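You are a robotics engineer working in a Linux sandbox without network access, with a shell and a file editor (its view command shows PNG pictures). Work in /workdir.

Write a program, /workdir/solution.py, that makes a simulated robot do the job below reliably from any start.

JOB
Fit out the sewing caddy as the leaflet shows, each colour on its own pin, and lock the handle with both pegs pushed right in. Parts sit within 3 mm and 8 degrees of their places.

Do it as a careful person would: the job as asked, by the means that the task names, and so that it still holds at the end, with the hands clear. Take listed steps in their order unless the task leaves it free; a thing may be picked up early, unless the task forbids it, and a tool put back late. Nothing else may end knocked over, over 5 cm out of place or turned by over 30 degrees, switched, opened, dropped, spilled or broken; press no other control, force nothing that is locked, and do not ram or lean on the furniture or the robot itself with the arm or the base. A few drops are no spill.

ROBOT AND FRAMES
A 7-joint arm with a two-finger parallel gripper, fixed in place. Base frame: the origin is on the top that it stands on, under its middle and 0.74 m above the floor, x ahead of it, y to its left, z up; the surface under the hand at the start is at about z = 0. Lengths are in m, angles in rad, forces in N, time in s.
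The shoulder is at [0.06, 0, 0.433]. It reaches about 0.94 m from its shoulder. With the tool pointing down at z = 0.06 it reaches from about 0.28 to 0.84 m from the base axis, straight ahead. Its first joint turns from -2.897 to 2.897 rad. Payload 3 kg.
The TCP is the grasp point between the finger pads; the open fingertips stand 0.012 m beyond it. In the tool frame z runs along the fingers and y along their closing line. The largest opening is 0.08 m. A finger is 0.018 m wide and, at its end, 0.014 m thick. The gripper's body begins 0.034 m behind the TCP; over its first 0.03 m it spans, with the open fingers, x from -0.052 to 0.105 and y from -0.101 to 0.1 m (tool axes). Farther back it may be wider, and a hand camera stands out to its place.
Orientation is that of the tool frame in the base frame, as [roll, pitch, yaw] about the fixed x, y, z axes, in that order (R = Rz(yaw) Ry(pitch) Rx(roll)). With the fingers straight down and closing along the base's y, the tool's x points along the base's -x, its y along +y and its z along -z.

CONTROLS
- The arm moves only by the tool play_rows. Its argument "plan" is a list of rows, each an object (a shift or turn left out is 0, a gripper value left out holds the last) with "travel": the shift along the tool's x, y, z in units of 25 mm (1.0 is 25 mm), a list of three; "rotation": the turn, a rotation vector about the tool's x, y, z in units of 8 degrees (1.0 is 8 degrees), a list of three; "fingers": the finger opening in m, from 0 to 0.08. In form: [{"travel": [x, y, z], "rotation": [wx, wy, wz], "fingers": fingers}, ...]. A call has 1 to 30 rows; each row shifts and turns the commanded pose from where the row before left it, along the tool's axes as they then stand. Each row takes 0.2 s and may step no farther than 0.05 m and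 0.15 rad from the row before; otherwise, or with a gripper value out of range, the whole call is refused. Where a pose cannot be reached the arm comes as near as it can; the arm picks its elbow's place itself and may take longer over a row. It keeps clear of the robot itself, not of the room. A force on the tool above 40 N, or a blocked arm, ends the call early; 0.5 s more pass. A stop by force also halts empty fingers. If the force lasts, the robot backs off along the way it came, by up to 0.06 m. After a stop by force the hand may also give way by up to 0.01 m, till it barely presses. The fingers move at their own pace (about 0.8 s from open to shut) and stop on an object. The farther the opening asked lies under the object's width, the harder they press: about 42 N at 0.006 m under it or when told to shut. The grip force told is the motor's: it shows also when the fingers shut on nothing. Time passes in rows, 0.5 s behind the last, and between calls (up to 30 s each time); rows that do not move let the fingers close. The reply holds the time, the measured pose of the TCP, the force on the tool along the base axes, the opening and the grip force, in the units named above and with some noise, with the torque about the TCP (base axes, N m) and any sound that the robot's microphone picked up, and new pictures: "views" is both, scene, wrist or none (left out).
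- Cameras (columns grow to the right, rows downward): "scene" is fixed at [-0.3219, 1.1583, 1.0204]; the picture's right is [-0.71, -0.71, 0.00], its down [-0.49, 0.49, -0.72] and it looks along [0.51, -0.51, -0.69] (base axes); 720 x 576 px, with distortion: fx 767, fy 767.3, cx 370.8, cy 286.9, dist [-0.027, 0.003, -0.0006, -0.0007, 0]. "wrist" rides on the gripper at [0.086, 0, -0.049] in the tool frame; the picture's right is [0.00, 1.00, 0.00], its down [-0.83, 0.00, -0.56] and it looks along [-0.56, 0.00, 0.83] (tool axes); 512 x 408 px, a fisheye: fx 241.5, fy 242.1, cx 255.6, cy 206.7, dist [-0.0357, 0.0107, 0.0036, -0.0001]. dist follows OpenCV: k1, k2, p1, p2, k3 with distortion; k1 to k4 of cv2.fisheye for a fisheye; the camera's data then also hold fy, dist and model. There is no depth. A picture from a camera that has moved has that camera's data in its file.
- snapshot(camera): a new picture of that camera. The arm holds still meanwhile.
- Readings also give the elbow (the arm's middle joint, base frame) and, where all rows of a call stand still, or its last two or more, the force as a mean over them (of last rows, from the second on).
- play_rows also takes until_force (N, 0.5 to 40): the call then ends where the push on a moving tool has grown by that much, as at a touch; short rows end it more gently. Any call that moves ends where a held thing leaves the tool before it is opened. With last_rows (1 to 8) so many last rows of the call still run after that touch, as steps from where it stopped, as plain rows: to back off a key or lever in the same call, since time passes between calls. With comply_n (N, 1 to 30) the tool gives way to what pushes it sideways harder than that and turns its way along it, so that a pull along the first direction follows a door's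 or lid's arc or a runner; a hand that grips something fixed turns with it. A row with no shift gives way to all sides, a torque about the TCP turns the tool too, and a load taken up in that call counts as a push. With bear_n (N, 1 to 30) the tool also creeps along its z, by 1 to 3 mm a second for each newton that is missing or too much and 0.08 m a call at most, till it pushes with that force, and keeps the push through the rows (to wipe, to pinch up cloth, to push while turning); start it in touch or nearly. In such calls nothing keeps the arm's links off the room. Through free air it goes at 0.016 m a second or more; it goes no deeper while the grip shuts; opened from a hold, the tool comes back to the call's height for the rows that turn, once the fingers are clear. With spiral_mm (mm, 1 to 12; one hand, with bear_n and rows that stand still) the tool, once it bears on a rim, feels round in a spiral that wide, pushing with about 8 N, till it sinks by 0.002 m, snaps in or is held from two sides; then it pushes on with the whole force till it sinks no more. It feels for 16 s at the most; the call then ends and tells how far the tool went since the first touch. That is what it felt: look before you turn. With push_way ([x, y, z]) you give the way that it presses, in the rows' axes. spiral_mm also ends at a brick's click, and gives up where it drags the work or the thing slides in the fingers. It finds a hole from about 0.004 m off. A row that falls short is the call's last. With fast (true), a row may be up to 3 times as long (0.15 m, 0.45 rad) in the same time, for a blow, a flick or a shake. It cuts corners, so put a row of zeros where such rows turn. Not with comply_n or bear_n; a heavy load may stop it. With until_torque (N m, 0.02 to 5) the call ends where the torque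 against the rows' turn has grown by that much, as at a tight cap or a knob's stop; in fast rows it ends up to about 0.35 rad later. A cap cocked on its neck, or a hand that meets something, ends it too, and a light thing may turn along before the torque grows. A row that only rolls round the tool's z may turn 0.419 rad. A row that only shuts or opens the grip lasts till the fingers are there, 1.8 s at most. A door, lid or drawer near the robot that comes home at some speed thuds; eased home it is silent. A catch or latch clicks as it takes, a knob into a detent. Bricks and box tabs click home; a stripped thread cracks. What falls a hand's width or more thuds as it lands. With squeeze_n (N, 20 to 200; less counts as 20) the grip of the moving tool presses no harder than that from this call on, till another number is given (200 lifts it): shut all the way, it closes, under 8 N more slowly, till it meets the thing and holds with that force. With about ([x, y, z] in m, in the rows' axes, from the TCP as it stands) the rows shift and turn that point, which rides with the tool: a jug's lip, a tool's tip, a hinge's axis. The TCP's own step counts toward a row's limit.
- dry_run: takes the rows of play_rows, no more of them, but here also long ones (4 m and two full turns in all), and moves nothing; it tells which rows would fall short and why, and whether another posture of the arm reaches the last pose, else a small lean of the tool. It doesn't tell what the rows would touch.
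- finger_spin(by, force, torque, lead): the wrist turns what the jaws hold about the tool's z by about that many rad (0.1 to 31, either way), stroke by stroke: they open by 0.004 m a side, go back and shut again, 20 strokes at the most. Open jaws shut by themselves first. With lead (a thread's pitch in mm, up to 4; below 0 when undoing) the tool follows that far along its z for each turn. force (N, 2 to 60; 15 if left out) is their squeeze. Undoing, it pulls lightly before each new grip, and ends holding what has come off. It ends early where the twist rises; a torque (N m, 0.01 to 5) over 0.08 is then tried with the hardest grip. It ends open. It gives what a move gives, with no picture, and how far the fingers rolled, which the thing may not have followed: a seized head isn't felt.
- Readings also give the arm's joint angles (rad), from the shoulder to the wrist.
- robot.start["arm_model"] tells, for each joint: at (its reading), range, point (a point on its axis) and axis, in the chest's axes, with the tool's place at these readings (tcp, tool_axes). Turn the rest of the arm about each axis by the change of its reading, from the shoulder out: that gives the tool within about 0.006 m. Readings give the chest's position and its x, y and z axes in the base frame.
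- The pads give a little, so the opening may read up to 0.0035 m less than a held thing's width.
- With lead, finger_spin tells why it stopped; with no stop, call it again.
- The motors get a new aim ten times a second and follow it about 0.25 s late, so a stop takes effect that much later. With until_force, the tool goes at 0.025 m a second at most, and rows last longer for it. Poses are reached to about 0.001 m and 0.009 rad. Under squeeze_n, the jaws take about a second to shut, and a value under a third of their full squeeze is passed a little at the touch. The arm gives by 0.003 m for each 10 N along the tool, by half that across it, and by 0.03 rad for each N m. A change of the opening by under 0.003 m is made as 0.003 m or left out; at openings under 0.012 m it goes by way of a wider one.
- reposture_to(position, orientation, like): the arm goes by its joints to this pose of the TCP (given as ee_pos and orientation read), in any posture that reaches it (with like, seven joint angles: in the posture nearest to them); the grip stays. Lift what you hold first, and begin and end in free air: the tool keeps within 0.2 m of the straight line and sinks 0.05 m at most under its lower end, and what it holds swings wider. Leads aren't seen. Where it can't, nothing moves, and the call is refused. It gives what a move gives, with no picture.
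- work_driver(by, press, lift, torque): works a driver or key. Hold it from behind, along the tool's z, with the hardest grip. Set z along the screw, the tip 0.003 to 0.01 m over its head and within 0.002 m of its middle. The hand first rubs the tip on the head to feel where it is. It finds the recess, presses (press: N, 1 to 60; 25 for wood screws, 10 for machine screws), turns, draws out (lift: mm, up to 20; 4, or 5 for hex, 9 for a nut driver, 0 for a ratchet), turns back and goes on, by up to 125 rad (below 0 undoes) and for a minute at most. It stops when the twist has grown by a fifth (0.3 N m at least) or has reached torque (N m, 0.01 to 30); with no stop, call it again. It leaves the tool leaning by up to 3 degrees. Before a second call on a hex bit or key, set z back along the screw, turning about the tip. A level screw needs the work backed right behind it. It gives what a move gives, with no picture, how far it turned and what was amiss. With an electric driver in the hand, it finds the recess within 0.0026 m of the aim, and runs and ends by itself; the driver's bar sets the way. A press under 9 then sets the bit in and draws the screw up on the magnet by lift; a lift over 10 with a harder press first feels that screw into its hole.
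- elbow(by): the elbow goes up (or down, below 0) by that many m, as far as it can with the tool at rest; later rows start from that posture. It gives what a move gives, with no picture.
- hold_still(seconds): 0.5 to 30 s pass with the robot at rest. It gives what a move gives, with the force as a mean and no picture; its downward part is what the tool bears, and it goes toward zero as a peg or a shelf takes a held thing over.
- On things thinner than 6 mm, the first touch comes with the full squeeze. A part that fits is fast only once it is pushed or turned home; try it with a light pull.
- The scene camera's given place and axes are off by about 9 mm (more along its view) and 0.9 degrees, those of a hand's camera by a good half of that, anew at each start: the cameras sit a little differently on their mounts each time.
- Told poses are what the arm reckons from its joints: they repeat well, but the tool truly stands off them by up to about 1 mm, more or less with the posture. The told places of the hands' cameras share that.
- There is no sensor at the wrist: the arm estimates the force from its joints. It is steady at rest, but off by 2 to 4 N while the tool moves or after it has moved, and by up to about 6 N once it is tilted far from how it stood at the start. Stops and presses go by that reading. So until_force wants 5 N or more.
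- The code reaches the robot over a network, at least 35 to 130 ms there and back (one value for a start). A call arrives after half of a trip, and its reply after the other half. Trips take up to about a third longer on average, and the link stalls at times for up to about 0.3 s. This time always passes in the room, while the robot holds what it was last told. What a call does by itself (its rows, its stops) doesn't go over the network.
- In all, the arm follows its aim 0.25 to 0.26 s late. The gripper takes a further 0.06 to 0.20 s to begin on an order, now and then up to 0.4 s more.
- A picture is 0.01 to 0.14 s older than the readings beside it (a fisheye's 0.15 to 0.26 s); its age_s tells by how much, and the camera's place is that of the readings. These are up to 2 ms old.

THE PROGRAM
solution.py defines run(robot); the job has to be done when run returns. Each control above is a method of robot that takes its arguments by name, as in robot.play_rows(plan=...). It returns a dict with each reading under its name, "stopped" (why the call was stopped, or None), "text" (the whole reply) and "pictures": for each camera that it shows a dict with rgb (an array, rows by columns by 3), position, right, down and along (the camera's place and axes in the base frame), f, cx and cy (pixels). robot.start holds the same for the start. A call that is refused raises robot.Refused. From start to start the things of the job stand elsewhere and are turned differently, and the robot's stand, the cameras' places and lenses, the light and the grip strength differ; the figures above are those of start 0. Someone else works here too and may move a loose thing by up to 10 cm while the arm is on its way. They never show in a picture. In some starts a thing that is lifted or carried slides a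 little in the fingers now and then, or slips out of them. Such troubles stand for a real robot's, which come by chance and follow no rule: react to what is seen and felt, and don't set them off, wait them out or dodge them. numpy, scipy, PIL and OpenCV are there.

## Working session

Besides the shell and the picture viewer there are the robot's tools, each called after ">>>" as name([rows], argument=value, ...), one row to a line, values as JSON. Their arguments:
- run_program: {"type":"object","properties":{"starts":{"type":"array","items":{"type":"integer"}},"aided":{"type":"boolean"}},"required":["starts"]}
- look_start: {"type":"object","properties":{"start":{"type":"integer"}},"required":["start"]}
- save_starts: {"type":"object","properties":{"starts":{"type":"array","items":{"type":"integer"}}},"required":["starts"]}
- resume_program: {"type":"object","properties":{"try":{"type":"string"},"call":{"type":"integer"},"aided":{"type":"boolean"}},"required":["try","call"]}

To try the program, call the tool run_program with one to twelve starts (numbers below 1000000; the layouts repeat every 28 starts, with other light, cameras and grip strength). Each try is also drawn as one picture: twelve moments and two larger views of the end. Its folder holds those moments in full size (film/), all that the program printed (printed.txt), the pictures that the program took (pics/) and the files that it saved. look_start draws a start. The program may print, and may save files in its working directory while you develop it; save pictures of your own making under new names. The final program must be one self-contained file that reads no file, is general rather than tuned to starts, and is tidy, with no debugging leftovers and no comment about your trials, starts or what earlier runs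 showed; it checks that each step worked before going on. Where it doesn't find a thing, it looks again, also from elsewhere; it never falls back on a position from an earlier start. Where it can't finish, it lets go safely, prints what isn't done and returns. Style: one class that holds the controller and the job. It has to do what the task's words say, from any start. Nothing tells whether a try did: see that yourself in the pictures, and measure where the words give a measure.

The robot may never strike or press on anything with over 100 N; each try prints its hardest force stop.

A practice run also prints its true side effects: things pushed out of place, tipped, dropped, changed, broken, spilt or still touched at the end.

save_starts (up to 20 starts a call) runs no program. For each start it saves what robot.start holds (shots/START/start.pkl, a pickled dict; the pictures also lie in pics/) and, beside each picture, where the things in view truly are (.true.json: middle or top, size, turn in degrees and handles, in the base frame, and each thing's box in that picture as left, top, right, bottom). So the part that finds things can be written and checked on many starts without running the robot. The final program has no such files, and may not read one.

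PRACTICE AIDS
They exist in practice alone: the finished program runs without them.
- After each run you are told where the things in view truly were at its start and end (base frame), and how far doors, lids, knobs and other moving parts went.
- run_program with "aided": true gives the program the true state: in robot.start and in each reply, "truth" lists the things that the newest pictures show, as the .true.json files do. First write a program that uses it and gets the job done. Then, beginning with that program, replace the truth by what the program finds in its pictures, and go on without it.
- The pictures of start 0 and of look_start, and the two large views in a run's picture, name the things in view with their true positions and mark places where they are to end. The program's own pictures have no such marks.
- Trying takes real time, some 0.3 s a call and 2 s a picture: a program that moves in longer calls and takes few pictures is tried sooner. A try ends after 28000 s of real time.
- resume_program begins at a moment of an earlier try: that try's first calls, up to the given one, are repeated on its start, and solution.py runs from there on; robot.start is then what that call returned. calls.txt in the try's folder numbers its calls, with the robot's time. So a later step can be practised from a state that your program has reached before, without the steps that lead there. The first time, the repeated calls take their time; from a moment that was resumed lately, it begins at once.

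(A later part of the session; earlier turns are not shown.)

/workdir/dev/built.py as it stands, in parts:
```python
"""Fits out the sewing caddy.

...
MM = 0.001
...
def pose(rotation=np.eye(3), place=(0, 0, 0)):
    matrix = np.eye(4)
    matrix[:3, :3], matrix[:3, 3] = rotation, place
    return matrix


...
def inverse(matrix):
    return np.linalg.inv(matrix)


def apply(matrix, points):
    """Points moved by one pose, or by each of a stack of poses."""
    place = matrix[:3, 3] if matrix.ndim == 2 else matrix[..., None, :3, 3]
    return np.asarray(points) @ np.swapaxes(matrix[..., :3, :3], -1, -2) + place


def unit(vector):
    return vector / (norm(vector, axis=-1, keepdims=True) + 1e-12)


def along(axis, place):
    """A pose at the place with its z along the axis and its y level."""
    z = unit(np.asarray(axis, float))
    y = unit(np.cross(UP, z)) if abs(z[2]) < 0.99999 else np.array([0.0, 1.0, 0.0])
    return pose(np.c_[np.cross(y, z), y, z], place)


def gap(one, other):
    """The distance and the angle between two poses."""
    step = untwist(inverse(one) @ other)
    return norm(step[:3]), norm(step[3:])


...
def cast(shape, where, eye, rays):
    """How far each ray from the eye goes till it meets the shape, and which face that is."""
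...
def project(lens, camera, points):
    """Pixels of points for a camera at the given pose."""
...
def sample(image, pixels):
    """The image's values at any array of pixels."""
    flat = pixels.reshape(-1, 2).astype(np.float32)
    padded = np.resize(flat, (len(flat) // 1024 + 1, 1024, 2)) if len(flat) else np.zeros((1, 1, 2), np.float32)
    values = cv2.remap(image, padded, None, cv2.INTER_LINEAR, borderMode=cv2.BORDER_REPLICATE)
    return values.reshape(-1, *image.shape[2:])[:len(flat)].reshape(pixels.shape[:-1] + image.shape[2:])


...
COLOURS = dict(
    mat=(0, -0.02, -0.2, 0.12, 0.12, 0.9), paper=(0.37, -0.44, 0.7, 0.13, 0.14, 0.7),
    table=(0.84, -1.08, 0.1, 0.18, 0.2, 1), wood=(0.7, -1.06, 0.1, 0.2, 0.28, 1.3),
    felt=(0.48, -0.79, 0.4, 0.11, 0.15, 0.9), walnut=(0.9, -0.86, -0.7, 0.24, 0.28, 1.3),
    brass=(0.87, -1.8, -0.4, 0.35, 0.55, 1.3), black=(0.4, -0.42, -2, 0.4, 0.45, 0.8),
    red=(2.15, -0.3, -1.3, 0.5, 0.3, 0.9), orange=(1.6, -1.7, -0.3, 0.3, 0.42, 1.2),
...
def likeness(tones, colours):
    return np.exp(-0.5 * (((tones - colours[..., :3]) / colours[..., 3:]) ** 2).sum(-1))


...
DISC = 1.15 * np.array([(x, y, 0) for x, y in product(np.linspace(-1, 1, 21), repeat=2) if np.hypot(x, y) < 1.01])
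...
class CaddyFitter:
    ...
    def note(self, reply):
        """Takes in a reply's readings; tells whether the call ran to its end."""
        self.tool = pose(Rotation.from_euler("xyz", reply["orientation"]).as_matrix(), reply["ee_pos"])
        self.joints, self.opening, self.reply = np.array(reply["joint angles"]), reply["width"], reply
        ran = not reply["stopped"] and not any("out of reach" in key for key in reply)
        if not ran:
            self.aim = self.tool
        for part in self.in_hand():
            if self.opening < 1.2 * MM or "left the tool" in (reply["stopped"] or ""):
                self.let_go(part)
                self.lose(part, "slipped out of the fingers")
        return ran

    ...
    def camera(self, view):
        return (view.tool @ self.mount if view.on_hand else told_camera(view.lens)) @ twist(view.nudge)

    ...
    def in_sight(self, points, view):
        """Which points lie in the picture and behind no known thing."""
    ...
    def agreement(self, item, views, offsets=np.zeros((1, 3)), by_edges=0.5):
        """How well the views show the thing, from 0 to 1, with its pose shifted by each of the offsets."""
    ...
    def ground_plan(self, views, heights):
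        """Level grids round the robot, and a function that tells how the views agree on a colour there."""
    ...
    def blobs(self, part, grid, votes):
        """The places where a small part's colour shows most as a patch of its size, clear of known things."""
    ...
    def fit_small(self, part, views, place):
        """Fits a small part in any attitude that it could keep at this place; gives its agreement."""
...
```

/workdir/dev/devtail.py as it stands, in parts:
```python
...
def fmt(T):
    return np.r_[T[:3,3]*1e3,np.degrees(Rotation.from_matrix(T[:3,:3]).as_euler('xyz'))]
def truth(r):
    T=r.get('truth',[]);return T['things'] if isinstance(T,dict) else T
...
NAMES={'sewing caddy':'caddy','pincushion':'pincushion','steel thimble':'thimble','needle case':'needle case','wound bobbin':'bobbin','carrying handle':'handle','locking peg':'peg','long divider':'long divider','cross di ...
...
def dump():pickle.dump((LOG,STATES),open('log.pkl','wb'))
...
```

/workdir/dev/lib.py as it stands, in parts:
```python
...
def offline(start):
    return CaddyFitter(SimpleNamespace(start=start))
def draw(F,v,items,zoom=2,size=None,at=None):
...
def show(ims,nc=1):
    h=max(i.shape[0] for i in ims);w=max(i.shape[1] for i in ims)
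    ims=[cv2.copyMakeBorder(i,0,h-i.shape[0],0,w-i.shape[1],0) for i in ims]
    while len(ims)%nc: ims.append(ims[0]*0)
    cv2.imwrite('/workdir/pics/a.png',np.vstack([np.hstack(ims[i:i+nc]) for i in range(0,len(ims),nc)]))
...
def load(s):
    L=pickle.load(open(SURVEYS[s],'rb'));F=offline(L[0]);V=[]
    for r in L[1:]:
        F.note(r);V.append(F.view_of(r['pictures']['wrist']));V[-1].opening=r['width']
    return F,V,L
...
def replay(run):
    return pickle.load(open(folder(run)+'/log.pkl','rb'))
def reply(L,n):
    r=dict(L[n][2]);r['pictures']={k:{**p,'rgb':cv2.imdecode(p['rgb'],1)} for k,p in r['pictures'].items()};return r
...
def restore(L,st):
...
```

```bash
cd /workdir/runs; head -c 7000 029_start236/trace.txt; echo ......; ls 029_start236; cat 029_start236/printed.txt | head -20
```

```text
    caddy err[ 0.3  0.6 -0.3] tilt 0/0 dyaw -0.4 s0
    found s1 cpu 96
      long divider 0.50 err[0.3 0.2 0. ] tilt 1/0 dyaw 0.1
      cross divider 0.57 err[0.1 0.1 0.1] tilt 0/0 dyaw -0.1
      cross divider 0.60 err[0.4 0.5 0.1] tilt 2/0 dyaw 0.2
      red reel 0.59 err[0.  0.2 0. ] tilt 0/0
      orange reel 0.58 err[-0.3  0.7 -0.1] tilt 180/0
      yellow reel 0.58 err[0.  0.1 0.1] tilt 0/0
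      green reel 0.58 err[0.1 0.1 0.1] tilt 180/0
      blue reel 0.54 err[ 0.   0.3 -0.1] tilt 180/0
      purple reel 0.56 err[-0.1  0.2 -0. ] tilt 0/0
      pincushion 0.53 err[-0.5  0.2 -0.5] tilt 0/0
      thimble 0.46 err[-0.7  0.1 -0.7] tilt 180/180
      needle case 0.37 err[-0.2 -0.   0.1] tilt 0/0
      bobbin 0.47 err[-0.1  0.4 -0.2] tilt 180/0
      handle 0.46 err[ 0.1  0.3 -1.1] tilt 1/0 dyaw -0.2
      peg 0.40 err[-0.5 -0.9  0.6] tilt 95/4
      peg 0.38 err[ -83.6 -362.4  -16.4] tilt 92/4
== long divider #35 t69 s2
  plan long divider cpu 2 cost 2.9 hold [ 22.   0.  35. 180.   0.   0.] pick cost 2.5 tilt 8 errand 0.0
  take long divider #35 t69 s3
    track long divider  0.67 err[0.3 0.4 0. ] tilt 1/0 dyaw -0.1 s4
    width 5.2 force 36.0
  insert long divider #43 t117 s5
    track caddy  0.57 err[-0.6  0.4 -0.1] tilt 0/0 dyaw -0.3 s6
    track long divider held 0.54 err[1.1 1.  1.2] tilt 1/0 dyaw -0.4 s7
    track caddy  0.57 err[-0.6  0.5 -0.1] tilt 0/0 dyaw -0.3 s8
    track long divider held 0.62 err[2.1 1.6 1.6] tilt 1/1 dyaw -0.4 s9
      #52 play_rows stopped in row 8: the force on the tool changed by as much as was aske  F [-1.4, 0.2, 0.0]
      #54 play_rows stopped in row 5: the force on the tool changed by as much as was aske  F [-0.4, -0.9, 1.4]
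      #56 play_rows stopped in row 7: the force on the tool changed by as much as was aske  F [-0.3, -1.3, 0.5]
      #58 play_rows stopped in row 8: the force on the tool changed by as much as was aske  F [-0.9, -1.4, 1.1]
    release #58 t164 off [ 1.  14.3  0.2] F [-0.9, -1.4, 1.1]
    track caddy  0.54 err[-0.6  0.6 -0.2] tilt 0/0 dyaw -0.3 s10
    seat long divider 0.51 [ 2.  29.9  7.4] err[ 6.3  1.4 -1. ] tilt 7/7 dyaw -0.5 s11
  -> False cpu 12
== long divider #64 t176 s12
  plan long divider cpu 0 cost 0.1 hold [  0.   0.  35. 180.   0.   0.] pick cost 0.1 tilt 7 errand 0.0
  take long divider #64 t176 s13
    track long divider  0.68 err[ 6.3  1.2 -0.9] tilt 7/7 dyaw -0.5 s14
    width 5.2 force 35.8
  insert long divider #72 t200 s15
    track caddy  0.61 err[-0.5  0.8 -0.1] tilt 0/0 dyaw -0.3 s16
    track long divider held 0.54 err[-5.1 -0.2  2.7] tilt 0/1 dyaw -0.1 s17
    track caddy  0.59 err[-0.6  0.7 -0.1] tilt 0/0 dyaw -0.3 s18
    track long divider held 0.55 err[-4.8 -0.5  1.7] tilt 1/1 dyaw -0.1 s19
      #81 play_rows stopped in row 7: the force on the tool changed by as much as was aske  F [-1.9, -0.9, 1.9]
      #83 play_rows stopped in row 5: the force on the tool changed by as much as was aske  F [-1.4, -0.9, 1.4]
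      #85 play_rows stopped in row 6: the force on the tool changed by as much as was aske  F [-1.8, -1.1, 1.9]
      #87 play_rows stopped in row 8: the force on the tool changed by as much as was aske  F [-0.6, -0.1, 1.0]
    release #87 t251 off [ 0.4 15.6  0.2] F [-0.6, -0.1, 1.0]
    track caddy  0.56 err[-0.6  0.6 -0.1] tilt 0/0 dyaw -0.3 s20
    seat long divider 0.53 [ 1.4 29.2  7.2] err[-7.9 -1.8 -1.3] tilt 7/7 dyaw -0.5 s21
  -> False cpu 18
== long divider #93 t266 s22
  plan long divider cpu 0 cost 0.1 hold [  0.   0.  35. 180.   0.   0.] pick cost 0.1 tilt 7 errand 0.0
  take long divider #93 t266 s23
    track long divider  0.63 err[-6.9 -1.8 -1.1] tilt 7/7 dyaw -0.6 s24
    width 5.2 force 35.8
  insert long divider #101 t290 s25
    track caddy  0.58 err[ 0.   0.7 -0. ] tilt 0/0 dyaw -0.3 s26
    track long divider held 0.61 err[-7.2 -1.6  0.8] tilt 1/0 dyaw -0.5 s27
    track caddy  0.58 err[ 0.1  0.5 -0.1] tilt 0/0 dyaw -0.3 s28
    track long divider held 0.62 err[-7.3 -1.6  1.1] tilt 1/1 dyaw -0.6 s29
      #110 play_rows stopped in row 7: the force on the tool changed by as much as was aske  F [-1.0, -0.8, 2.0]
      #112 play_rows stopped in row 5: the force on the tool changed by as much as was aske  F [-1.1, -0.6, 3.2]
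      #114 play_rows stopped in row 6: the force on the tool changed by as much as was aske  F [-2.5, -0.4, 2.7]
      #116 play_rows stopped in row 9: the force on the tool changed by as much as was aske  F [-1.7, -1.7, 1.9]
    release #116 t334 off [ 1.  14.8  0.2] F [-1.7, -1.7, 1.9]
    track caddy  0.56 err[-0.2  0.5 -0.1] tilt 0/0 dyaw -0.3 s30
    seat long divider 0.57 [ 1.9 29.4  7.3] err[-10.7  -2.6  -1.5] tilt 7/7 dyaw -0.0 s31
  -> False cpu 13
== long divider #122 t352 s32
  plan long divider cpu 0 cost 0.1 hold [  0.   0.  35. 180.   0.   0.] pick cost 0.1 tilt 7 errand 0.0
  take long divider #122 t352 s33
    track long divider  0.60 err[-11.1  -2.9  -1.5] tilt 7/7 dyaw -0.0 s34
    width 5.2 force 36.7
  insert long divider #130 t378 s35
    track caddy  0.60 err[ 0.2  0.7 -0.1] tilt 0/0 dyaw -0.3 s36
    track long divider held 0.62 err[-11.9  -2.3   0.8] tilt 1/0 dyaw -0.5 s37
    track caddy  0.59 err[ 0.1  0.7 -0.1] tilt 0/0 dyaw -0.3 s38
    track long divider held 0.65 err[-12.1  -2.4   1.9] tilt 1/1 dyaw -0.5 s39
      #139 play_rows stopped in row 7: the force on the tool changed by as much as was aske  F [-2.3, -2.0, 2.3]
      #141 play_rows stopped in row 5: the force on the tool changed by as much as was aske  F [-0.7, -1.2, 0.9]
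      #143 play_rows stopped in row 6: the force on the tool changed by as much as was aske  F [-1.1, -0.7, 0.8]
      #145 play_rows stopped in row 9: the force on the tool changed by as much as was aske  F [-0.9, -0.7, 1.6]
    release #145 t427 off [ 0.5 15.1  0.2] F [-0.9, -0.7, 1.6]
    track caddy  0.56 err[-0.1  0.6 -0.1] tilt 0/0 dyaw -0.3 s40
    seat long divider 0.59 [ 2.4 29.1  7.4] err[-16.2  -4.6  -3.1] tilt 7/7 dyaw -0.1 s41
  -> False cpu 19
== long divider #151 t444 s42
  plan long divider cpu 0 cost 0.1 hold [  0.   0.  35. 180.   0.   0.] pick cost 0.1 tilt 7 errand 0.0
  take long divider #151 t444 s43
    track long divider  0.60 err[-16.5  -4.8  -3.1] tilt 7/7 dyaw -0.1 s44
    width 5.2 force 35.5
  insert long divider #159 t468 s45
......
calls.txt
film
film.png
pics
printed.txt
solution.py
trace.txt
```

```bash
cd /workdir/runs; grep -v "^      [a-z]" 029_start230/trace.txt | head -70 | cut -c1-170
```

```text
    caddy err[-0.5  0.5 -0. ] tilt 2/2 dyaw -0.1 s0
    found s1 cpu 83
== long divider #36 t67 s2
  plan long divider cpu 2 cost 3.3 hold [ 22.   0.  35. 180.   0.   0.] pick cost 2.9 tilt 7 errand 0.0
  take long divider #36 t67 s3
    track long divider  0.59 err[ 0.2  0.2 -0. ] tilt 1/0 dyaw -0.1 s4
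    width 5.5 force 25.4
  insert long divider #44 t114 s5
      #45 play_rows stopped in row 3: the held thing left the tool; the commanded pose is   F [0.2, 1.5, -0.1]
    LOSE long divider slipped out of the fingers #45 t120 s6
  recover #45 t120
== long divider #47 t124 s7
  search long divider #47 t124 s8
    found s9 cpu 4
  plan long divider cpu 0 cost 0.1 hold [  0.   0.  35. 180.   0.   0.] pick cost 0.1 tilt 1 errand 0.0
  take long divider #60 t149 s10
    track long divider  0.37 err[214.9  89.   -1.1] tilt 1/66 dyaw 89.9 s11
    width 5.5 force 24.7
  insert long divider #68 t175 s12
    track caddy  0.64 err[0.2 1.  0.1] tilt 2/2 dyaw -0.2 s13
    track long divider held 0.35 err[ 34.2 171.9  57.7] tilt 2/66 dyaw 86.5 s14
    track caddy  0.63 err[0.1 1.2 0.1] tilt 2/2 dyaw -0.2 s15
    track long divider held 0.37 err[ 34.5 172.1  49.2] tilt 2/66 dyaw 86.6 s16
      #77 play_rows stopped in row 16: the force on the tool changed by as much as was ask  F [1.3, 1.1, 2.0]
    release #77 t203 off [0.2 0.6 0.4] F [1.3, 1.1, 2.0]
    track caddy  0.60 err[-0.1  0.8  0.1] tilt 2/2 dyaw -0.2 s17
    seat long divider 0.42 [0.9 0.7 0.6] err[ 34.1 170.9  15.2] tilt 3/66 dyaw 87.0 s18
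  -> True cpu 22
== cross divider #83 t214 s19
  plan cross divider cpu 0 cost 0.0 hold [ 18.   0.  33. 180.   0.   0.] pick cost 0.0 tilt 0 errand 0.0
  take cross divider #83 t214 s20
    track cross divider  0.09 err[-53.9  -0.4  -0. ] tilt 1/0 dyaw -0.3 s21
    LOSE cross divider is not where it had been #87 t223 s22
  recover #87 t223
== cross divider #89 t227 s23
  search cross divider #89 t227 s24
    found s25 cpu 3
  plan cross divider cpu 1 cost 0.7 hold [-18.   0.  33. 180.   0.   0.] pick cost 0.1 tilt 1 errand 0.0
  take cross divider #102 t254 s26
    track cross divider  0.64 err[193.6  45.6 -13.8] tilt 1/2 dyaw -87.2 s27
    LOSE cross divider did not come between the fingers #109 t275 s28
  recover #109 t275
== cross divider #111 t279 s29
  search cross divider #111 t279 s30
    found s31 cpu 4
  plan cross divider cpu 1 cost 0.8 hold [ 18.   0.  33. 180.   0.   0.] pick cost 0.0 tilt 2 errand 0.0
  take cross divider #125 t309 s32
    track cross divider  0.62 err[189.8  48.5 -13.7] tilt 3/2 dyaw -87.1 s33
    LOSE cross divider did not come between the fingers #132 t330 s34
  recover #132 t330
== cross divider #134 t335 s35
  search cross divider #134 t335 s36
    found s37 cpu 4
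  plan cross divider cpu 2 cost 2.4 hold [ 18.   0.  33. 180.   0.   0.] pick cost 2.4 tilt 7 errand 0.0
  take cross divider #148 t365 s38
    track cross divider  0.35 err[  2.5  -1.3 -14.5] tilt 1/2 dyaw 0.1 s39
    width 6.1 force 25.0
  insert cross divider #156 t393 s40
    track caddy  0.62 err[-0.1  0.5  0.2] tilt 2/2 dyaw 0.1 s41
    track cross divider held 0.55 err[  5.6   0.  -11.5] tilt 2/22 dyaw -0.4 s42
    track caddy  0.62 err[0.1 0.4 0.1] tilt 2/2 dyaw 0.1 s43
    track cross divider held 0.55 err[  4.9  -0.2 -11.4] tilt 2/22 dyaw -0.9 s44
      #165 play_rows stopped in row 7: the force on the tool changed by as much as was aske  F [2.2, 0.9, 0.4]
      #167 play_rows stopped in row 11: the force on the tool changed by as much as was ask  F [4.6, 1.9, 2.5]
      #169 play_rows stopped in row 6: the force on the tool changed by as much as was aske  F [2.5, 1.1, 2.9]
    release #171 t439 off [4.5 0.5 0.3] F [-3.0, 3.2, 22.7]
    track caddy  0.58 err[-0.5  0.5 -0.1] tilt 2/2 dyaw 0.1 s45
    seat cross divider 0.58 [ 3.  29.4 11.1] err[-3.4  0.3 -0.8] tilt 11/11 dyaw -0.4 s46
  -> False cpu 26
== cross divider #178 t455 s47
```

```bash
cd /workdir/dev; cat ov.py; cat lib.py | head -80; sed -n 1,12p /workdir/runs/029_start230/trace.txt | cut -c1-150;  grep -A3 "found s9" /workdir/runs/029_start230/trace.txt
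```

```text
"""ov.py RUN_START "state indices" zoom ncol [size]: overlays of logged fits (size: crop round the item)"""
from lib import *
L,S=replay(sys.argv[1]);ims=[];zoom=float(sys.argv[3])
for k in eval(sys.argv[2]):
    F,V,items=restore(L,S[k])
    for v in V:
        it=items[-1]
        if len(sys.argv)>5:im=draw(F,v,items,zoom,int(sys.argv[5]),apply(F.placed(it,v) if it.pose is not None else it.last,it.shape.middle))
        else:im=draw(F,v,items,zoom)
        ims.append(label(im,'s%d #%d'%(k,v.lens.get('call',0))))
show(ims,int(sys.argv[4]))
import sys,glob,pickle,time,os,json;sys.path.insert(0,'/workdir/dev')
_src=''.join(open(f).read() for f in sorted(glob.glob('/workdir/dev/src/*.py')))
open('/workdir/dev/built.py','w').write(_src)
exec(compile(_src,'/workdir/dev/built.py','exec'))
exec(compile(open('/workdir/dev/devtail.py').read(),'/workdir/dev/devtail.py','exec'))
np.set_printoptions(precision=2,suppress=True,linewidth=200)
def offline(start):
    return CaddyFitter(SimpleNamespace(start=start))
def draw(F,v,items,zoom=2,size=None,at=None):
    im=cv2.resize((255*(v.lens['rgb']/255.)**0.7).astype(np.uint8)[:,:,::-1],None,fx=zoom,fy=zoom,interpolation=cv2.INTER_CUBIC);U=[np.zeros((0,2))]
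    for it in items:
        if it.pose is None:continue
        P,T=F.edges(it,v,8/zoom);uv=project(v.lens,F.camera(v),P);U.append(uv)
        for u in uv:cv2.circle(im,tuple(np.round(((u+0.5)*zoom-0.5)*4).astype(int)),4,(0,255,0),-1,cv2.LINE_AA,2)
    if size:
        c=(project(v.lens,F.camera(v),at) if at is not None else np.vstack(U).mean(0) if len(np.vstack(U)) else np.zeros(2))*zoom
        return cv2.getRectSubPix(im,size if isinstance(size,tuple) else (size,size),(float(c[0]),float(c[1])))
    return im
def label(im,t): return cv2.putText(im.copy(),str(t),(4,16),0,0.5,(0,255,255),1,cv2.LINE_AA)
def show(ims,nc=1):
    h=max(i.shape[0] for i in ims);w=max(i.shape[1] for i in ims)
    ims=[cv2.copyMakeBorder(i,0,h-i.shape[0],0,w-i.shape[1],0) for i in ims]
    while len(ims)%nc: ims.append(ims[0]*0)
    cv2.imwrite('/workdir/pics/a.png',np.vstack([np.hstack(ims[i:i+nc]) for i in range(0,len(ims),nc)]))
SURVEYS={int(f.split('start')[1].split('/')[0]):f for f in sorted(glob.glob('/workdir/runs/00[89]_start*/log.pkl')) if 'start8' not in f}
def load(s):
    L=pickle.load(open(SURVEYS[s],'rb'));F=offline(L[0]);V=[]
    for r in L[1:]:
        F.note(r);V.append(F.view_of(r['pictures']['wrist']));V[-1].opening=r['width']
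    return F,V,L
def shot(s):
    st=pickle.load(open(f'/workdir/shots/{s}/start.pkl','rb'));F=offline(st)
    T=json.load(open(glob.glob(f'/workdir/shots/{s}/pics/*scene*.true.json')[0]));T=T['things'] if isinstance(T,dict) else T
    return F,T,st
def why(F,G,opening,part=None):
    out=[]
    for nm,pts in (('palm',F.palm_points),('tips',skin(fingers(opening),4.5*MM))):
        P=apply(G,pts)
        for o in F.obstacles():
            if o is part and nm=='tips':continue
            d=distance(o.shape,o.pose,P,.02)
            if d.min()<(.008 if nm=='palm' else .002):out.append('%s/%s %.0f@%s'%(nm,o.name,d.min()*1e3,(pts[d.argmin()]*1e3).round().astype(int)))
    j,m=F.postures(G[None]);return 'm%.2f q4 %.2f '%(m[0],j[0,3])+'; '.join(out)
def folder(run):
    a,_,b=run.partition('_');return glob.glob(f'/workdir/runs/{a}_start{b}' if b else f'/workdir/runs/{a}_*')[0]
def replay(run):
    return pickle.load(open(folder(run)+'/log.pkl','rb'))
def reply(L,n):
    r=dict(L[n][2]);r['pictures']={k:{**p,'rgb':cv2.imdecode(p['rgb'],1)} for k,p in r['pictures'].items()};return r
def view_at(F,L,n,on_hand=True):
    k=max(k for k in range(n+1) if 'ee_pos' in L[k][2]);held=[(p,p.held) for p in F.parts]
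    for p,_ in held:p.held=False
    F.note(L[k][2])
    for p,h in held:p.held=h
    return F.view_of(reply(L,n)['pictures']['wrist' if on_hand else 'scene'],on_hand)
def restore(L,st):
    F=offline(reply(L,0));F.mount=st['mount'];F.tints=dict(st['tints']);V=[]
    for n,on_hand,nudge in st['views']:
        V.append(view_at(F,L,n,on_hand));V[-1].nudge=nudge.copy()
    F.note(L[max(k for k in range(st['call']+1) if 'ee_pos' in L[k][2])][2])
    for t,d in zip(F.things,st['things']):vars(t).update(d)
    LOG[:]=L[:st['call']+1]
    return F,V,[F.things[k] for k in st['items']]
    caddy err[-0.5  0.5 -0. ] tilt 2/2 dyaw -0.1 s0
    found s1 cpu 83
      long divider 0.47 err[-0.5  0.1 -0.1] tilt 0/0 dyaw 0.0
      cross divider 0.52 err[-0.3 -0.4 -0. ] tilt 0/0 dyaw -0.2
      cross divider 0.55 err[-0.2 -0.5 -0.2] tilt 1/0 dyaw -0.1
      red reel 0.55 err[-0.6  0.2  0.1] tilt 180/0
      orange reel 0.55 err[-0.5  0.2 -0. ] tilt 0/0
      yellow reel 0.48 err[-0.6  0.5 -0. ] tilt 0/0
      green reel 0.56 err[-0.4  0.4  0.2] tilt 180/0
      blue reel 0.52 err[-0.3  0.1  0.1] tilt 180/0
      purple reel 0.52 err[-0.5 -0.   0.1] tilt 1/0
      pincushion 0.52 err[-0.4  0.3 -0.2] tilt 0/0
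    found s9 cpu 4
      long divider 0.38 err[215.   89.7  -1.1] tilt 1/66 dyaw 89.7
  plan long divider cpu 0 cost 0.1 hold [  0.   0.  35. 180.   0.   0.] pick cost 0.1 tilt 1 errand 0.0
  take long divider #60 t149 s10
```

View /workdir/runs/029_start230/film.png

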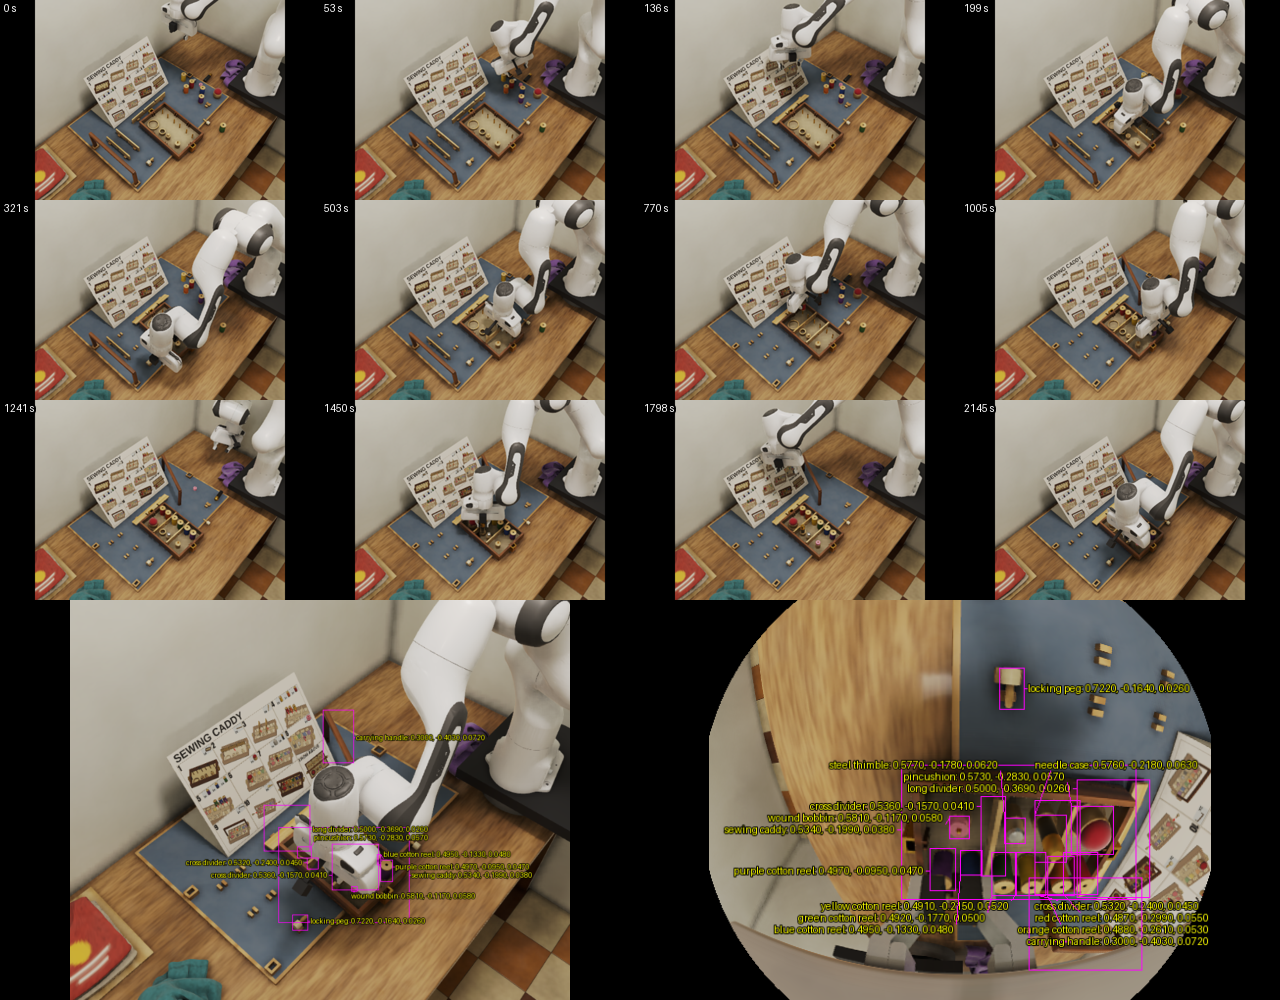

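```bash
cd /workdir/runs; awk '/== peg/{f=1} f' 029_start238/trace.txt | grep -v "track caddy" | head -48 | cut -c1-160; grep "^      peg" 029_start238/trace.txt | head -2
```

```text
== peg #473 t1190 s190
  search peg #473 t1190 s191
    found s192 cpu 15
      peg 0.00 none
    found s193 cpu 6
      peg 0.00 none
    found s194 cpu 6
      peg 0.23 err[-443.2   -1.    -0.4] tilt 93/8
  plan peg cpu 6 cost 7.5 hold [  8.   0.  38. 180.  90.   0.] pick cost 4.5 tilt 15 errand 0.0
  plan peg cpu 6 cost 7.5 hold [  8.   0.  38. 180.  90.   0.] pick cost 4.5 tilt 15 errand 0.0
  take peg #534 t1329 s195
    track peg  0.44 err[-442.5    0.9   -0.5] tilt 93/8 s196
      #540 play_rows stopped in row 18: the force on the tool changed by as much as was ask  F [-1.3, 1.9, 1.8]
    LOSE peg cannot be got at #540 t1373 s197
  recover #540 t1373
== peg #542 t1377 s198
  search peg #542 t1377 s199
    found s200 cpu 3
      peg 0.46 err[-442.6    0.7    0.1] tilt 92/8
  plan peg cpu 7 cost 12.4 hold [ 10.   0.  40. 180.  90.   0.] pick cost 8.3 tilt 15 errand 0.0
  plan peg cpu 7 cost 12.8 hold [ 10.   0.  40. 180.  90.   0.] pick cost 8.4 tilt 15 errand 0.0
  take peg #558 t1408 s201
    track peg  0.44 err[-442.5    0.9   -0.1] tilt 92/8 s202
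    width 16.0 force 35.2
  insert peg #567 t1450 s203
    track peg held 0.48 err[-380.4 -128.4   17.9] tilt 92/8 s205
    track peg held 0.41 err[-372.6 -124.    18.1] tilt 90/8 s207
    release #575 t1468 off [ 0.6 11.4  0.2] F [-5.6, -2.2, 2.6]
    seat peg 0.37 [ 0.3 10.5  0.2] err[-357.5 -115.    19.2] tilt 90/8 s209
  -> False cpu 37
== peg #582 t1483 s210
  press peg #582 t1483 s211
    seat peg 0.46 [0.5 0.2 1.3] err[-348.6 -108.3   19.2] tilt 89/8 s213
  -> True cpu 5
== peg #596 t1522 s214
  search peg #596 t1522 s215
    found s216 cpu 17
      peg 0.00 none
    found s217 cpu 6
      peg 0.00 none
    found s218 cpu 6
      peg 0.00 none
    found s219 cpu 6
      peg 0.00 none
    found s220 cpu 6
      peg 0.00 none
    found s221 cpu 7
      peg 0.00 none
      peg 0.00 none
      peg 0.00 none
```

```bash
cd /workdir/dev; cat > t81.py <<'E'
"""in-hand error before and after tracking, in tool axes"""
from lib import *
rows=[]
for f in sorted(glob.glob('/workdir/runs/02[5-9]_start*/log.pkl')):
    L,S=pickle.load(open(f,'rb'));F=offline(reply(L,0));prev=None
    for k,st in enumerate(S):
        if st['tag']=='insert':prev=st;n=0
        if st['tag']=='track' and prev is not None and st['items']==prev['items'] and st['things'][st['items'][0]]['held']:
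            i=st['items'][0];it=F.things[i];r=L[st['views'][0][0]][2]
            tool=pose(Rotation.from_euler('xyz',r['orientation']).as_matrix(),r['ee_pos'])
            T=[t for t in truth(r) if NAMES.get(t['name'])==it.name]
            if not T or n>1:continue
            c0,c1=[apply(tool@s['things'][i]['pose'],it.shape.middle) for s in (prev,st)]
            t=min(T,key=lambda t:norm(c0-t['centre']))
            # caddy error as reference
            cad=[t for t in truth(r) if t['name']=='sewing caddy']
            ce=apply(st['things'][4]['pose'],(0,0,.033))-cad[0]['centre'] if cad else 0
            e0,e1=[(c-t['centre']-ce)@tool[:3,:3]*1e3 for c in (c0,c1)]
            rows.append((f.split('/')[3],k,it.name,n,e0,e1,np.degrees(gap(prev['things'][i]['pose'],st['things'][i]['pose'])[1])));n+=1
pickle.dump(rows,open('/tmp/inhand.pkl','wb'))
for nm in ['long','cross','reel','pincushion','thimble','needle','bobbin','handle','peg']:
    R=[r for r in rows if nm in r[2] and r[3]==1]
    E0,E1=np.array([r[4] for r in R]),np.array([r[5] for r in R])
    print(nm,len(R),'before: med',np.median(E0,0),'p80',np.percentile(abs(E0),80,axis=0),' after: med',np.median(E1,0),'p80',np.percentile(abs(E1),80,axis=0))
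for r in rows:
    if r[3]==1 and (norm(r[4])>2.5 or norm(r[5])>2.2):print(r[0],r[1],r[2],r[4].round(1),r[5].round(1),'%.1f'%r[6])
E
OMP_NUM_THREADS=1 python t81.py
```

```text
long 19 before: med [-0.14  0.02  0.33] p80 [0.51 0.46 0.89]  after: med [ 0.35  0.04 -0.76] p80 [0.92 0.46 1.04]
cross 38 before: med [-0.37  0.19  0.34] p80 [1.21 0.73 1.12]  after: med [-0.38  0.13 -0.73] p80 [0.95 0.73 1.  ]
reel 104 before: med [-0.11  0.06  0.19] p80 [0.66 0.66 0.64]  after: med [ 0.45  0.1  -0.42] p80 [0.83 0.64 0.8 ]
pincushion 16 before: med [ 0.07  0.09 -0.02] p80 [0.59 0.6  0.47]  after: med [ 0.54  0.12 -0.8 ] p80 [0.92 0.68 1.3 ]
thimble 14 before: med [-0.69  0.11 -0.08] p80 [0.8  0.49 0.57]  after: med [ 1.68  0.04 -1.76] p80 [2.42 0.52 2.39]
needle 15 before: med [-0.34  0.41  0.2 ] p80 [0.86 0.74 0.47]  after: med [-0.04  0.52 -0.59] p80 [0.84 0.77 0.94]
bobbin 17 before: med [-0.29 -0.16  0.25] p80 [0.94 0.84 0.86]  after: med [-0.05 -0.21 -0.22] p80 [0.76 0.75 0.64]
handle 12 before: med [-0.03  0.17 -0.22] p80 [0.57 0.57 0.72]  after: med [0.04 0.18 0.07] p80 [0.37 0.53 0.61]
peg 24 before: med [-2.65  0.74 -0.54] p80 [395.36  98.91 138.33]  after: med [-2.01  0.65  0.02] p80 [396.28  98.9  138.13]
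026_start2 20 peg [-389.3  104.1 -169.4] [-390.   103.9 -169.1] 1.3
026_start2 45 peg [-412.5  106.   -97.8] [-413.2  106.   -98. ] 1.0
026_start2 70 peg [-388.6  105.4 -168.7] [-389.6  105.3 -168.4] 1.6
027_start22 127 thimble [-0.7 -0.3 -0.2] [ 1.6 -0.3 -2.6] 1.1
027_start22 225 peg [ 416.3 -107.6  -96.9] [ 414.7 -107.6  -97. ] 0.7
027_start24 38 cross divider [-2.1 -0.4 -3.4] [-2.  -0.5 -1.7] 2.3
027_start25 154 needle case [-0.9 -0.7 -1.8] [-0.  -0.8 -2.3] 1.7
027_start25 234 peg [-162.6  184.2   60.7] [-163.8  184.2   61.2] 2.7
028_start203 49 cross divider [-0.6  0.2 -3.2] [ 0.6  0.3 -0.8] 3.8
028_start203 86 yellow reel [  0.3  -0.7 -14.9] [ 0.8 -0.6 -0.5] 0.4
028_start208 134 thimble [-1.   0.  -0.3] [ 1.9  0.1 -2.6] 2.1
028_start216 143 thimble [-0.2  0.5 -2.3] [ 2.4  0.4 -1.9] 2.1
028_start216 192 handle [-1.1  0.4 -7.7] [ 0.2  0.2 -1. ] 0.3
028_start222 130 thimble [ 0.8  0.4 -0.6] [ 2.6  0.2 -2.3] 1.9
028_start222 207 peg [-395.9   73.6  -65.5] [-397.    73.8  -65.6] 1.5
029_start228 125 thimble [-0.1  1.1 -0.5] [ 2.9  1.  -3.2] 1.4
029_start228 191 peg [-414.    60.5 -136.6] [-414.6   60.6 -136. ] 1.3
029_start229 219 peg [-344.    88.1 -216.1] [-344.6   88.1 -215.2] 0.2
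029_start229 235 peg [0.  0.7 0.9] [-1.5  0.6  1.7] 1.1
029_start230 16 long divider [-169.6  -24.2  -56.3] [-170.1  -24.2  -56.8] 0.1
029_start230 44 cross divider [-2.9 -0.1 19.6] [-4.9  0.  11.5] 0.7
029_start230 164 thimble [-0.8  0.3 -0.3] [ 1.6  0.6 -2. ] 1.8
029_start230 183 needle case [-0.9  1.6 -0.6] [ 1.6  1.7 -3.2] 0.1
029_start232 149 thimble [-0.8 -0.2  0.4] [ 1.6 -0.3 -1.5] 2.5
029_start232 208 peg [-395.    87.6 -140.9] [-395.8   87.5 -141.3] 1.9
029_start234 71 orange reel [-1.6  0.2  2. ] [-0.3  0.4  1.2] 0.7
029_start234 138 thimble [-0.9  0.5  0.1] [ 1.6  0.5 -1.7] 2.1
029_start234 206 peg [-392.5   72.7 -143.3] [-393.4   72.8 -142.8] 1.2
029_start234 229 peg [-4.3 -0.8 -1.6] [-1.2 -0.9  0.5] 1.7
029_start235 37 cross divider [-1.3  0.5  0.8] [-1.9 -0.2 -1.1] 1.0
029_start238 128 thimble [-0.8 -0.4  0.1] [ 1.2 -0.4 -1.8] 2.0
029_start238 207 peg [-381.5  -87.8   41.1] [-382.2  -87.8   41.1] 2.0
029_start239 119 thimble [-0.3 -0.5 -0. ] [ 1.8 -0.4 -1.3] 2.6
029_start239 214 peg [-1.   1.7  4.4] [-2.6  2.1  4.4] 1.1
029_start240 128 thimble [0.4 0.7 0. ] [ 2.4  0.7 -1.7] 2.5
029_start240 203 peg [-413.9   95.5  -83.8] [-415.1   95.6  -84. ] 2.7
```

```bash
cd /workdir/dev; cat > t82.py <<'E'
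from lib import *
L,S=replay('029_238')
F,V,items=restore(L,S[1])
p=F.parts[-1];F.parts[-1].pose=F.parts[-2].pose=None
plan=F.ground_plan(V,np.array([12,25,45,70])*MM)
for pl,s in F.blobs(p,*plan):
    print(apply(inverse(F.mat.pose),pl)*1e3,'%.3f'%s,'%.2f'%F.fit_small(p,V,pl),fmt(inverse(F.mat.pose)@p.pose));p.pose=None
for x in (233,-233):
    pl=apply(F.mat.pose,(x*MM,-.205,0));print(x,'%.2f'%F.fit_small(p,V,pl),fmt(inverse(F.mat.pose)@p.pose),[round(F.agreement(p,V,by_edges=b)[0],2) for b in (0,1)]);p.pose=None
ims=[]
for x in (233,-233):
  c=apply(F.mat.pose,(x*MM,-.205,.026))
  for v in V:
    if F.in_sight(c[None]+[0,0,.01],v)[0] and len(ims)<12*(1+(x<0))/2:
        ims.append(draw(F,v,[],4,200,c));print(x,sample(v.tones,project(v.lens,F.camera(v),c[None]+[0,0,.008])))
show(ims,6)
# peg poses in the mat frame over the runs
for f in sorted(glob.glob('/workdir/runs/02[7-9]_start*/log.pkl')):
    L,S=pickle.load(open(f,'rb'));st=[s for s in S if s['tag']=='find'][0]
    print(f.split('/')[3],[None if t['pose'] is None else np.r_[apply(inverse(st['things'][0]['pose'])@t['pose'],(0,0,.032))*1e3,(inverse(st['things'][0]['pose'])@t['pose'])[:3,2]].round(1).tolist() for t in st['things'][-2:]])
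E
OMP_NUM_THREADS=1 python t82.py
```

```text
[165.62   2.31   0.47] 0.202 0.00 [ 207.41   43.2    22.22 -177.36   86.64   30.55]
[-470.38    2.89    1.2 ] 0.184 0.18 [-500.32   49.67    9.26    1.57   83.07  -83.49]
[-344.17  230.78    1.13] 0.181 0.11 [-362.2   200.6    15.51   -4.91   87.62   79.89]
[-470.21  188.89    1.26] 0.176 0.07 [-485.33  179.48   10.93    2.31   87.29   94.12]
[345.77 158.14   0.32] 0.157 0.17 [361.87 118.9   10.87   7.63  85.26 103.35]
233 0.30 [ 199.12 -203.11   28.89  179.99   85.53  179.74] [np.float64(0.27), np.float64(0.34)]
-233 0.29 [-202.56 -202.93   27.33 -179.69   87.24    0.38] [np.float64(0.25), np.float64(0.33)]
233 [[ 0.29 -0.44  1.07]]
233 [[ 0.28 -0.47  1.08]]
233 [[ 0.26 -0.46  0.96]]
233 [[ 0.26 -0.41  1.13]]
233 [[ 0.24 -0.33  1.19]]
233 [[ 0.28 -0.35  1.07]]
-233 [[ 0.27 -0.51  1.01]]
-233 [[ 0.23 -0.39  1.19]]
-233 [[ 0.23 -0.31  1.27]]
-233 [[ 0.22 -0.32  1.18]]
-233 [[ 0.26 -0.33  1.08]]
-233 [[ 0.27 -0.35  1.21]]
027_start21 [[-235.4, -161.0, 17.5, 0.8, 0.6, -0.0], [230.8, -203.3, 25.4, 1.0, 0.0, -0.1]]
027_start22 [[232.2, -203.8, 25.4, 1.0, -0.0, -0.1], [-246.0, -270.9, 10.8, -0.4, 0.9, -0.0]]
027_start24 [[224.4, -253.6, 18.7, 0.9, 0.4, -0.0], [224.4, -253.6, 18.5, 0.9, 0.4, -0.0]]
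027_start25 [[211.8, -239.1, 18.1, 0.5, -0.9, -0.0], [-233.6, -203.7, 26.6, -1.0, 0.0, -0.1]]
027_start26 [[232.7, -202.9, 27.4, 1.0, 0.0, -0.0], [-230.1, -243.8, 18.8, -0.9, -0.4, -0.1]]
027_start27 [[184.4, -352.5, 10.0, 0.9, 0.4, -0.1], [-253.9, -259.2, 17.2, -1.0, -0.0, -0.1]]
028_start203 [[174.7, -244.6, 18.8, -1.0, 0.2, -0.0], [-239.3, -303.9, 7.9, -0.9, -0.5, -0.0]]
028_start208 [[144.3, -274.6, 9.9, 0.4, 0.9, -0.0], [-234.3, -202.5, 26.5, -1.0, -0.0, -0.1]]
028_start216 [[176.1, -215.8, 17.8, -0.8, -0.6, -0.0], [-264.8, -303.7, 9.9, 1.0, -0.0, -0.0]]
028_start222 [[230.9, -203.3, 25.5, 1.0, -0.0, -0.1], [-232.1, -243.1, 17.4, -0.9, -0.4, -0.1]]
029_start228 [[126.5, -271.4, 9.6, -0.9, 0.3, -0.0], [-257.7, -216.2, 19.2, -0.2, 1.0, -0.0]]
029_start229 [[191.0, -296.9, 8.7, -0.3, -1.0, -0.0], [-234.3, -257.8, 17.4, -1.0, -0.2, -0.1]]
029_start230 [[134.0, -274.0, 10.8, 0.0, -1.0, -0.2], [-233.0, -203.8, 25.7, -1.0, 0.0, -0.1]]
029_start232 [[213.8, -255.1, 19.1, -1.0, 0.2, 0.0], [-248.5, -258.7, 18.9, -1.0, -0.3, -0.1]]
029_start234 [[204.8, -290.6, 7.9, 0.6, 0.8, -0.0], [-234.0, -231.6, 17.8, 0.3, 1.0, -0.0]]
029_start235 [[116.9, -311.0, 10.5, 1.0, 0.3, -0.1], [-242.9, -242.7, 17.4, -0.8, -0.6, -0.1]]
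029_start238 [None, None]
029_start239 [[-234.0, -202.4, 26.6, -1.0, 0.0, -0.1], [232.1, -204.5, 25.7, 1.0, 0.0, -0.1]]
029_start240 [[214.4, -244.1, 18.0, 0.9, -0.5, -0.0], [-225.0, -270.6, 9.2, 1.0, 0.1, -0.0]]
```

View /workdir/pics/a.png

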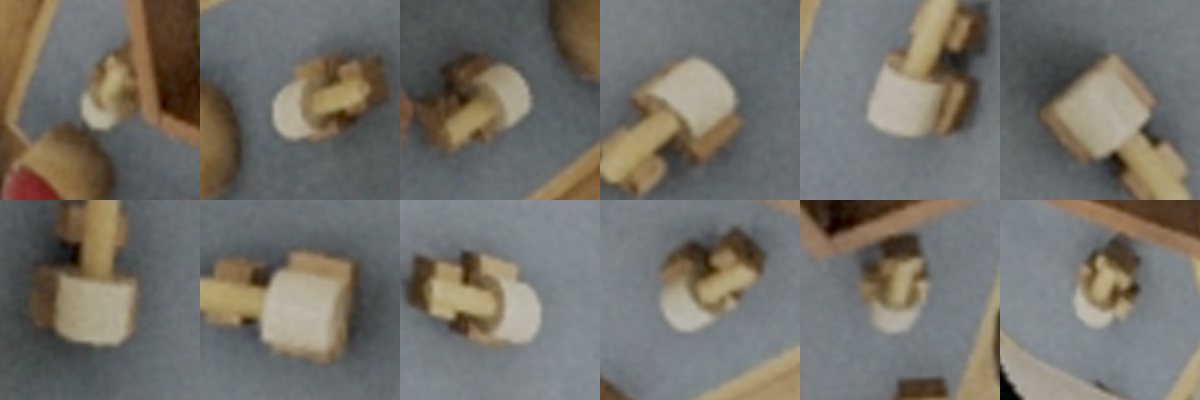

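```bash
cd /workdir/dev; cat > t83.py <<'E'
"""tones of the marks in the survey views, over all runs"""
from lib import *
out={}
for f in sorted(glob.glob('/workdir/runs/02[7-9]_start*/log.pkl')):
    L,S=pickle.load(open(f,'rb'));st=[s for s in S if s['tag']=='find'][0];F,V,_=restore(L,st);run=f.split('/')[3]
    if run=='029_start238':
        for p,x in zip(F.parts[-2:],(233,-233)):F.fit_small(p,V,apply(F.mat.pose,(x*MM,-.205,0)))
    for it in F.parts+[F.caddy,F.mat]:
        if it.pose is None:continue
        for v in V:
            cam=F.camera(v);eye=cam[:3,3];mid=apply(it.pose,it.shape.middle)
            rays=unit(apply(along(mid-eye,mid),DISC*it.shape.radius*.9)-eye);d,fc=cast(it.shape,it.pose,eye,rays);ok=fc>=0
            P=eye+rays[ok]*d[ok,None];fc=fc[ok]
            if not len(P):continue
            s=F.in_sight(P,v);P,fc=P[s],fc[s]
            if not len(P):continue
            T=sample(v.tones,project(v.lens,cam,P));names=np.array(it.shape.colours)[fc]
            for n in set(names):out.setdefault((it.name.split()[-1],n),{}).setdefault(run,[]).append(T[names==n])
pickle.dump(out,open('/tmp/tones.pkl','wb'))
for key,R in sorted(out.items()):
    M=np.array([np.median(np.vstack(x),0) for x in R.values()]);lk=np.array([likeness(np.vstack(x),np.array(COLOURS[key[1]])).mean() for x in R.values()])
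    print(*key,'min',M.min(0),'med',np.median(M,0),'max',M.max(0),'lik %.2f %.2f'%(lk.min(),np.median(lk)),list(R)[lk.argmin()][9:])
for r,x in out['peg','cream'].items():print(r[9:],np.median(np.vstack(x),0),end='; ')
E
OMP_NUM_THREADS=1 python t83.py
```

```text
bobbin hollow min [ 1.   -0.06 -0.57] med [ 1.34 -0.03 -0.18] max [1.47 0.03 0.25] lik 0.03 0.08 239
bobbin pink min [ 0.87 -0.09 -0.06] med [ 1.19 -0.06  0.63] max [ 1.27 -0.02  0.87] lik 0.41 0.60 239
caddy brass min [ 0.62 -1.56 -0.51] med [ 0.77 -1.41 -0.22] max [ 0.97 -1.33  0.23] lik 0.40 0.46 238
caddy felt min [ 0.42 -0.86  0.38] med [ 0.51 -0.77  0.54] max [ 0.55 -0.69  0.92] lik 0.46 0.65 238
caddy walnut min [ 0.84 -0.85 -0.93] med [ 0.88 -0.83 -0.61] max [ 0.91 -0.78 -0.44] lik 0.52 0.58 230
caddy wood min [ 0.54 -1.1   0.07] med [ 0.67 -1.05  0.26] max [ 0.73 -0.96  0.45] lik 0.46 0.70 238
case black min [ 0.13 -0.92 -2.35] med [ 0.52 -0.45 -1.82] max [ 0.75 -0.1  -1.13] lik 0.32 0.52 239
case brass min [ 0.85 -1.94 -0.36] med [ 0.92 -1.86 -0.21] max [ 1.01 -1.57  0.33] lik 0.62 0.72 230
divider wood min [ 0.63 -1.06 -0.19] med [ 0.69 -1.01  0.1 ] max [ 0.75 -0.98  0.37] lik 0.63 0.70 238
handle walnut min [ 0.94 -0.99 -0.8 ] med [ 0.99 -0.95 -0.63] max [ 1.03 -0.89 -0.37] lik 0.49 0.56 235
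mat mat min [-0.   -0.01 -0.11] med [ 0.02 -0.01  0.08] max [0.03 0.02 0.44] lik 0.60 0.64 234
mat wood min [ 0.56 -1.07  0.53] med [ 0.73 -0.99  0.82] max [ 0.89 -0.81  1.11] lik 0.41 0.61 239
peg cream min [ 0.31 -0.91  0.81] med [ 0.46 -0.7   0.99] max [ 0.58 -0.51  1.25] lik 0.28 0.53 238
peg wood min [ 0.48 -1.25  0.59] med [ 0.68 -1.1   0.76] max [ 0.86 -0.96  0.96] lik 0.46 0.70 238
pincushion velvet min [ 2.11 -0.2  -0.4 ] med [ 2.21 -0.15 -0.17] max [ 2.31 -0.13  0.06] lik 0.47 0.51 230
pincushion wood min [ 0.66 -1.09 -0.58] med [ 0.69 -0.87 -0.29] max [ 0.76 -0.84  0.02] lik 0.46 0.50 22
reel blue min [-0.33  0.65 -1.35] med [-0.18  0.76 -0.98] max [-0.04  0.99 -0.46] lik 0.49 0.60 24
reel green min [-0.76 -1.62 -1.72] med [-0.43 -1.3  -1.16] max [-0.31 -1.18  0.06] lik 0.35 0.56 240
reel hollow min [ 0.57 -1.33 -0.7 ] med [ 0.7  -1.2  -0.19] max [ 0.76 -1.07  0.1 ] lik 0.34 0.44 229
reel orange min [ 1.42 -1.93 -0.88] med [ 1.57 -1.5  -0.48] max [ 1.86 -1.42  0.64] lik 0.47 0.61 234
reel purple min [ 0.98  0.69 -1.3 ] med [ 1.05  0.82 -0.98] max [ 1.14  0.92 -0.81] lik 0.48 0.59 238
reel red min [ 2.06 -0.31 -1.41] med [ 2.14 -0.26 -1.1 ] max [ 2.65 -0.22 -0.32] lik 0.26 0.57 232
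reel wood min [ 0.51 -1.3   0.53] med [ 0.67 -1.1   0.74] max [ 0.83 -0.96  1.02] lik 0.37 0.54 229
reel yellow min [ 0.73 -2.31 -0.52] med [ 0.76 -2.2  -0.17] max [ 0.84 -2.02  0.32] lik 0.52 0.63 229
thimble shine min [ 0.24 -0.69 -0.5 ] med [ 0.3  -0.34 -0.09] max [ 0.58 -0.24  0.41] lik 0.26 0.36 208
thimble steel min [ 0.28 -0.7  -1.91] med [ 0.53 -0.6  -1.45] max [ 0.66 -0.35 -0.27] lik 0.09 0.17 203
21 [ 0.44 -0.65  1.09]; 22 [ 0.39 -0.72  0.93]; 24 [ 0.46 -0.69  0.86]; 25 [ 0.42 -0.64  1.05]; 26 [ 0.47 -0.72  1.02]; 27 [ 0.51 -0.7   0.99]; 203 [ 0.45 -0.66  1.08]; 208 [ 0.53 -0.78  1.09]; 216 [ 0.46 -0.74  0.94]; 222 [ 0.42 -0.73  1.07]; 228 [ 0.47 -0.7   0.94]; 229 [ 0.58 -0.91  1.2 ]; 230 [ 0.47 -0.77  1.25]; 232 [ 0.49 -0.72  0.98]; 234 [ 0.4  -0.62  0.99]; 235 [ 0.43 -0.64  0.88]; 238 [ 0.31 -0.51  0.9 ]; 239 [ 0.38 -0.67  0.87]; 240 [ 0.49 -0.75  0.81]; 
```

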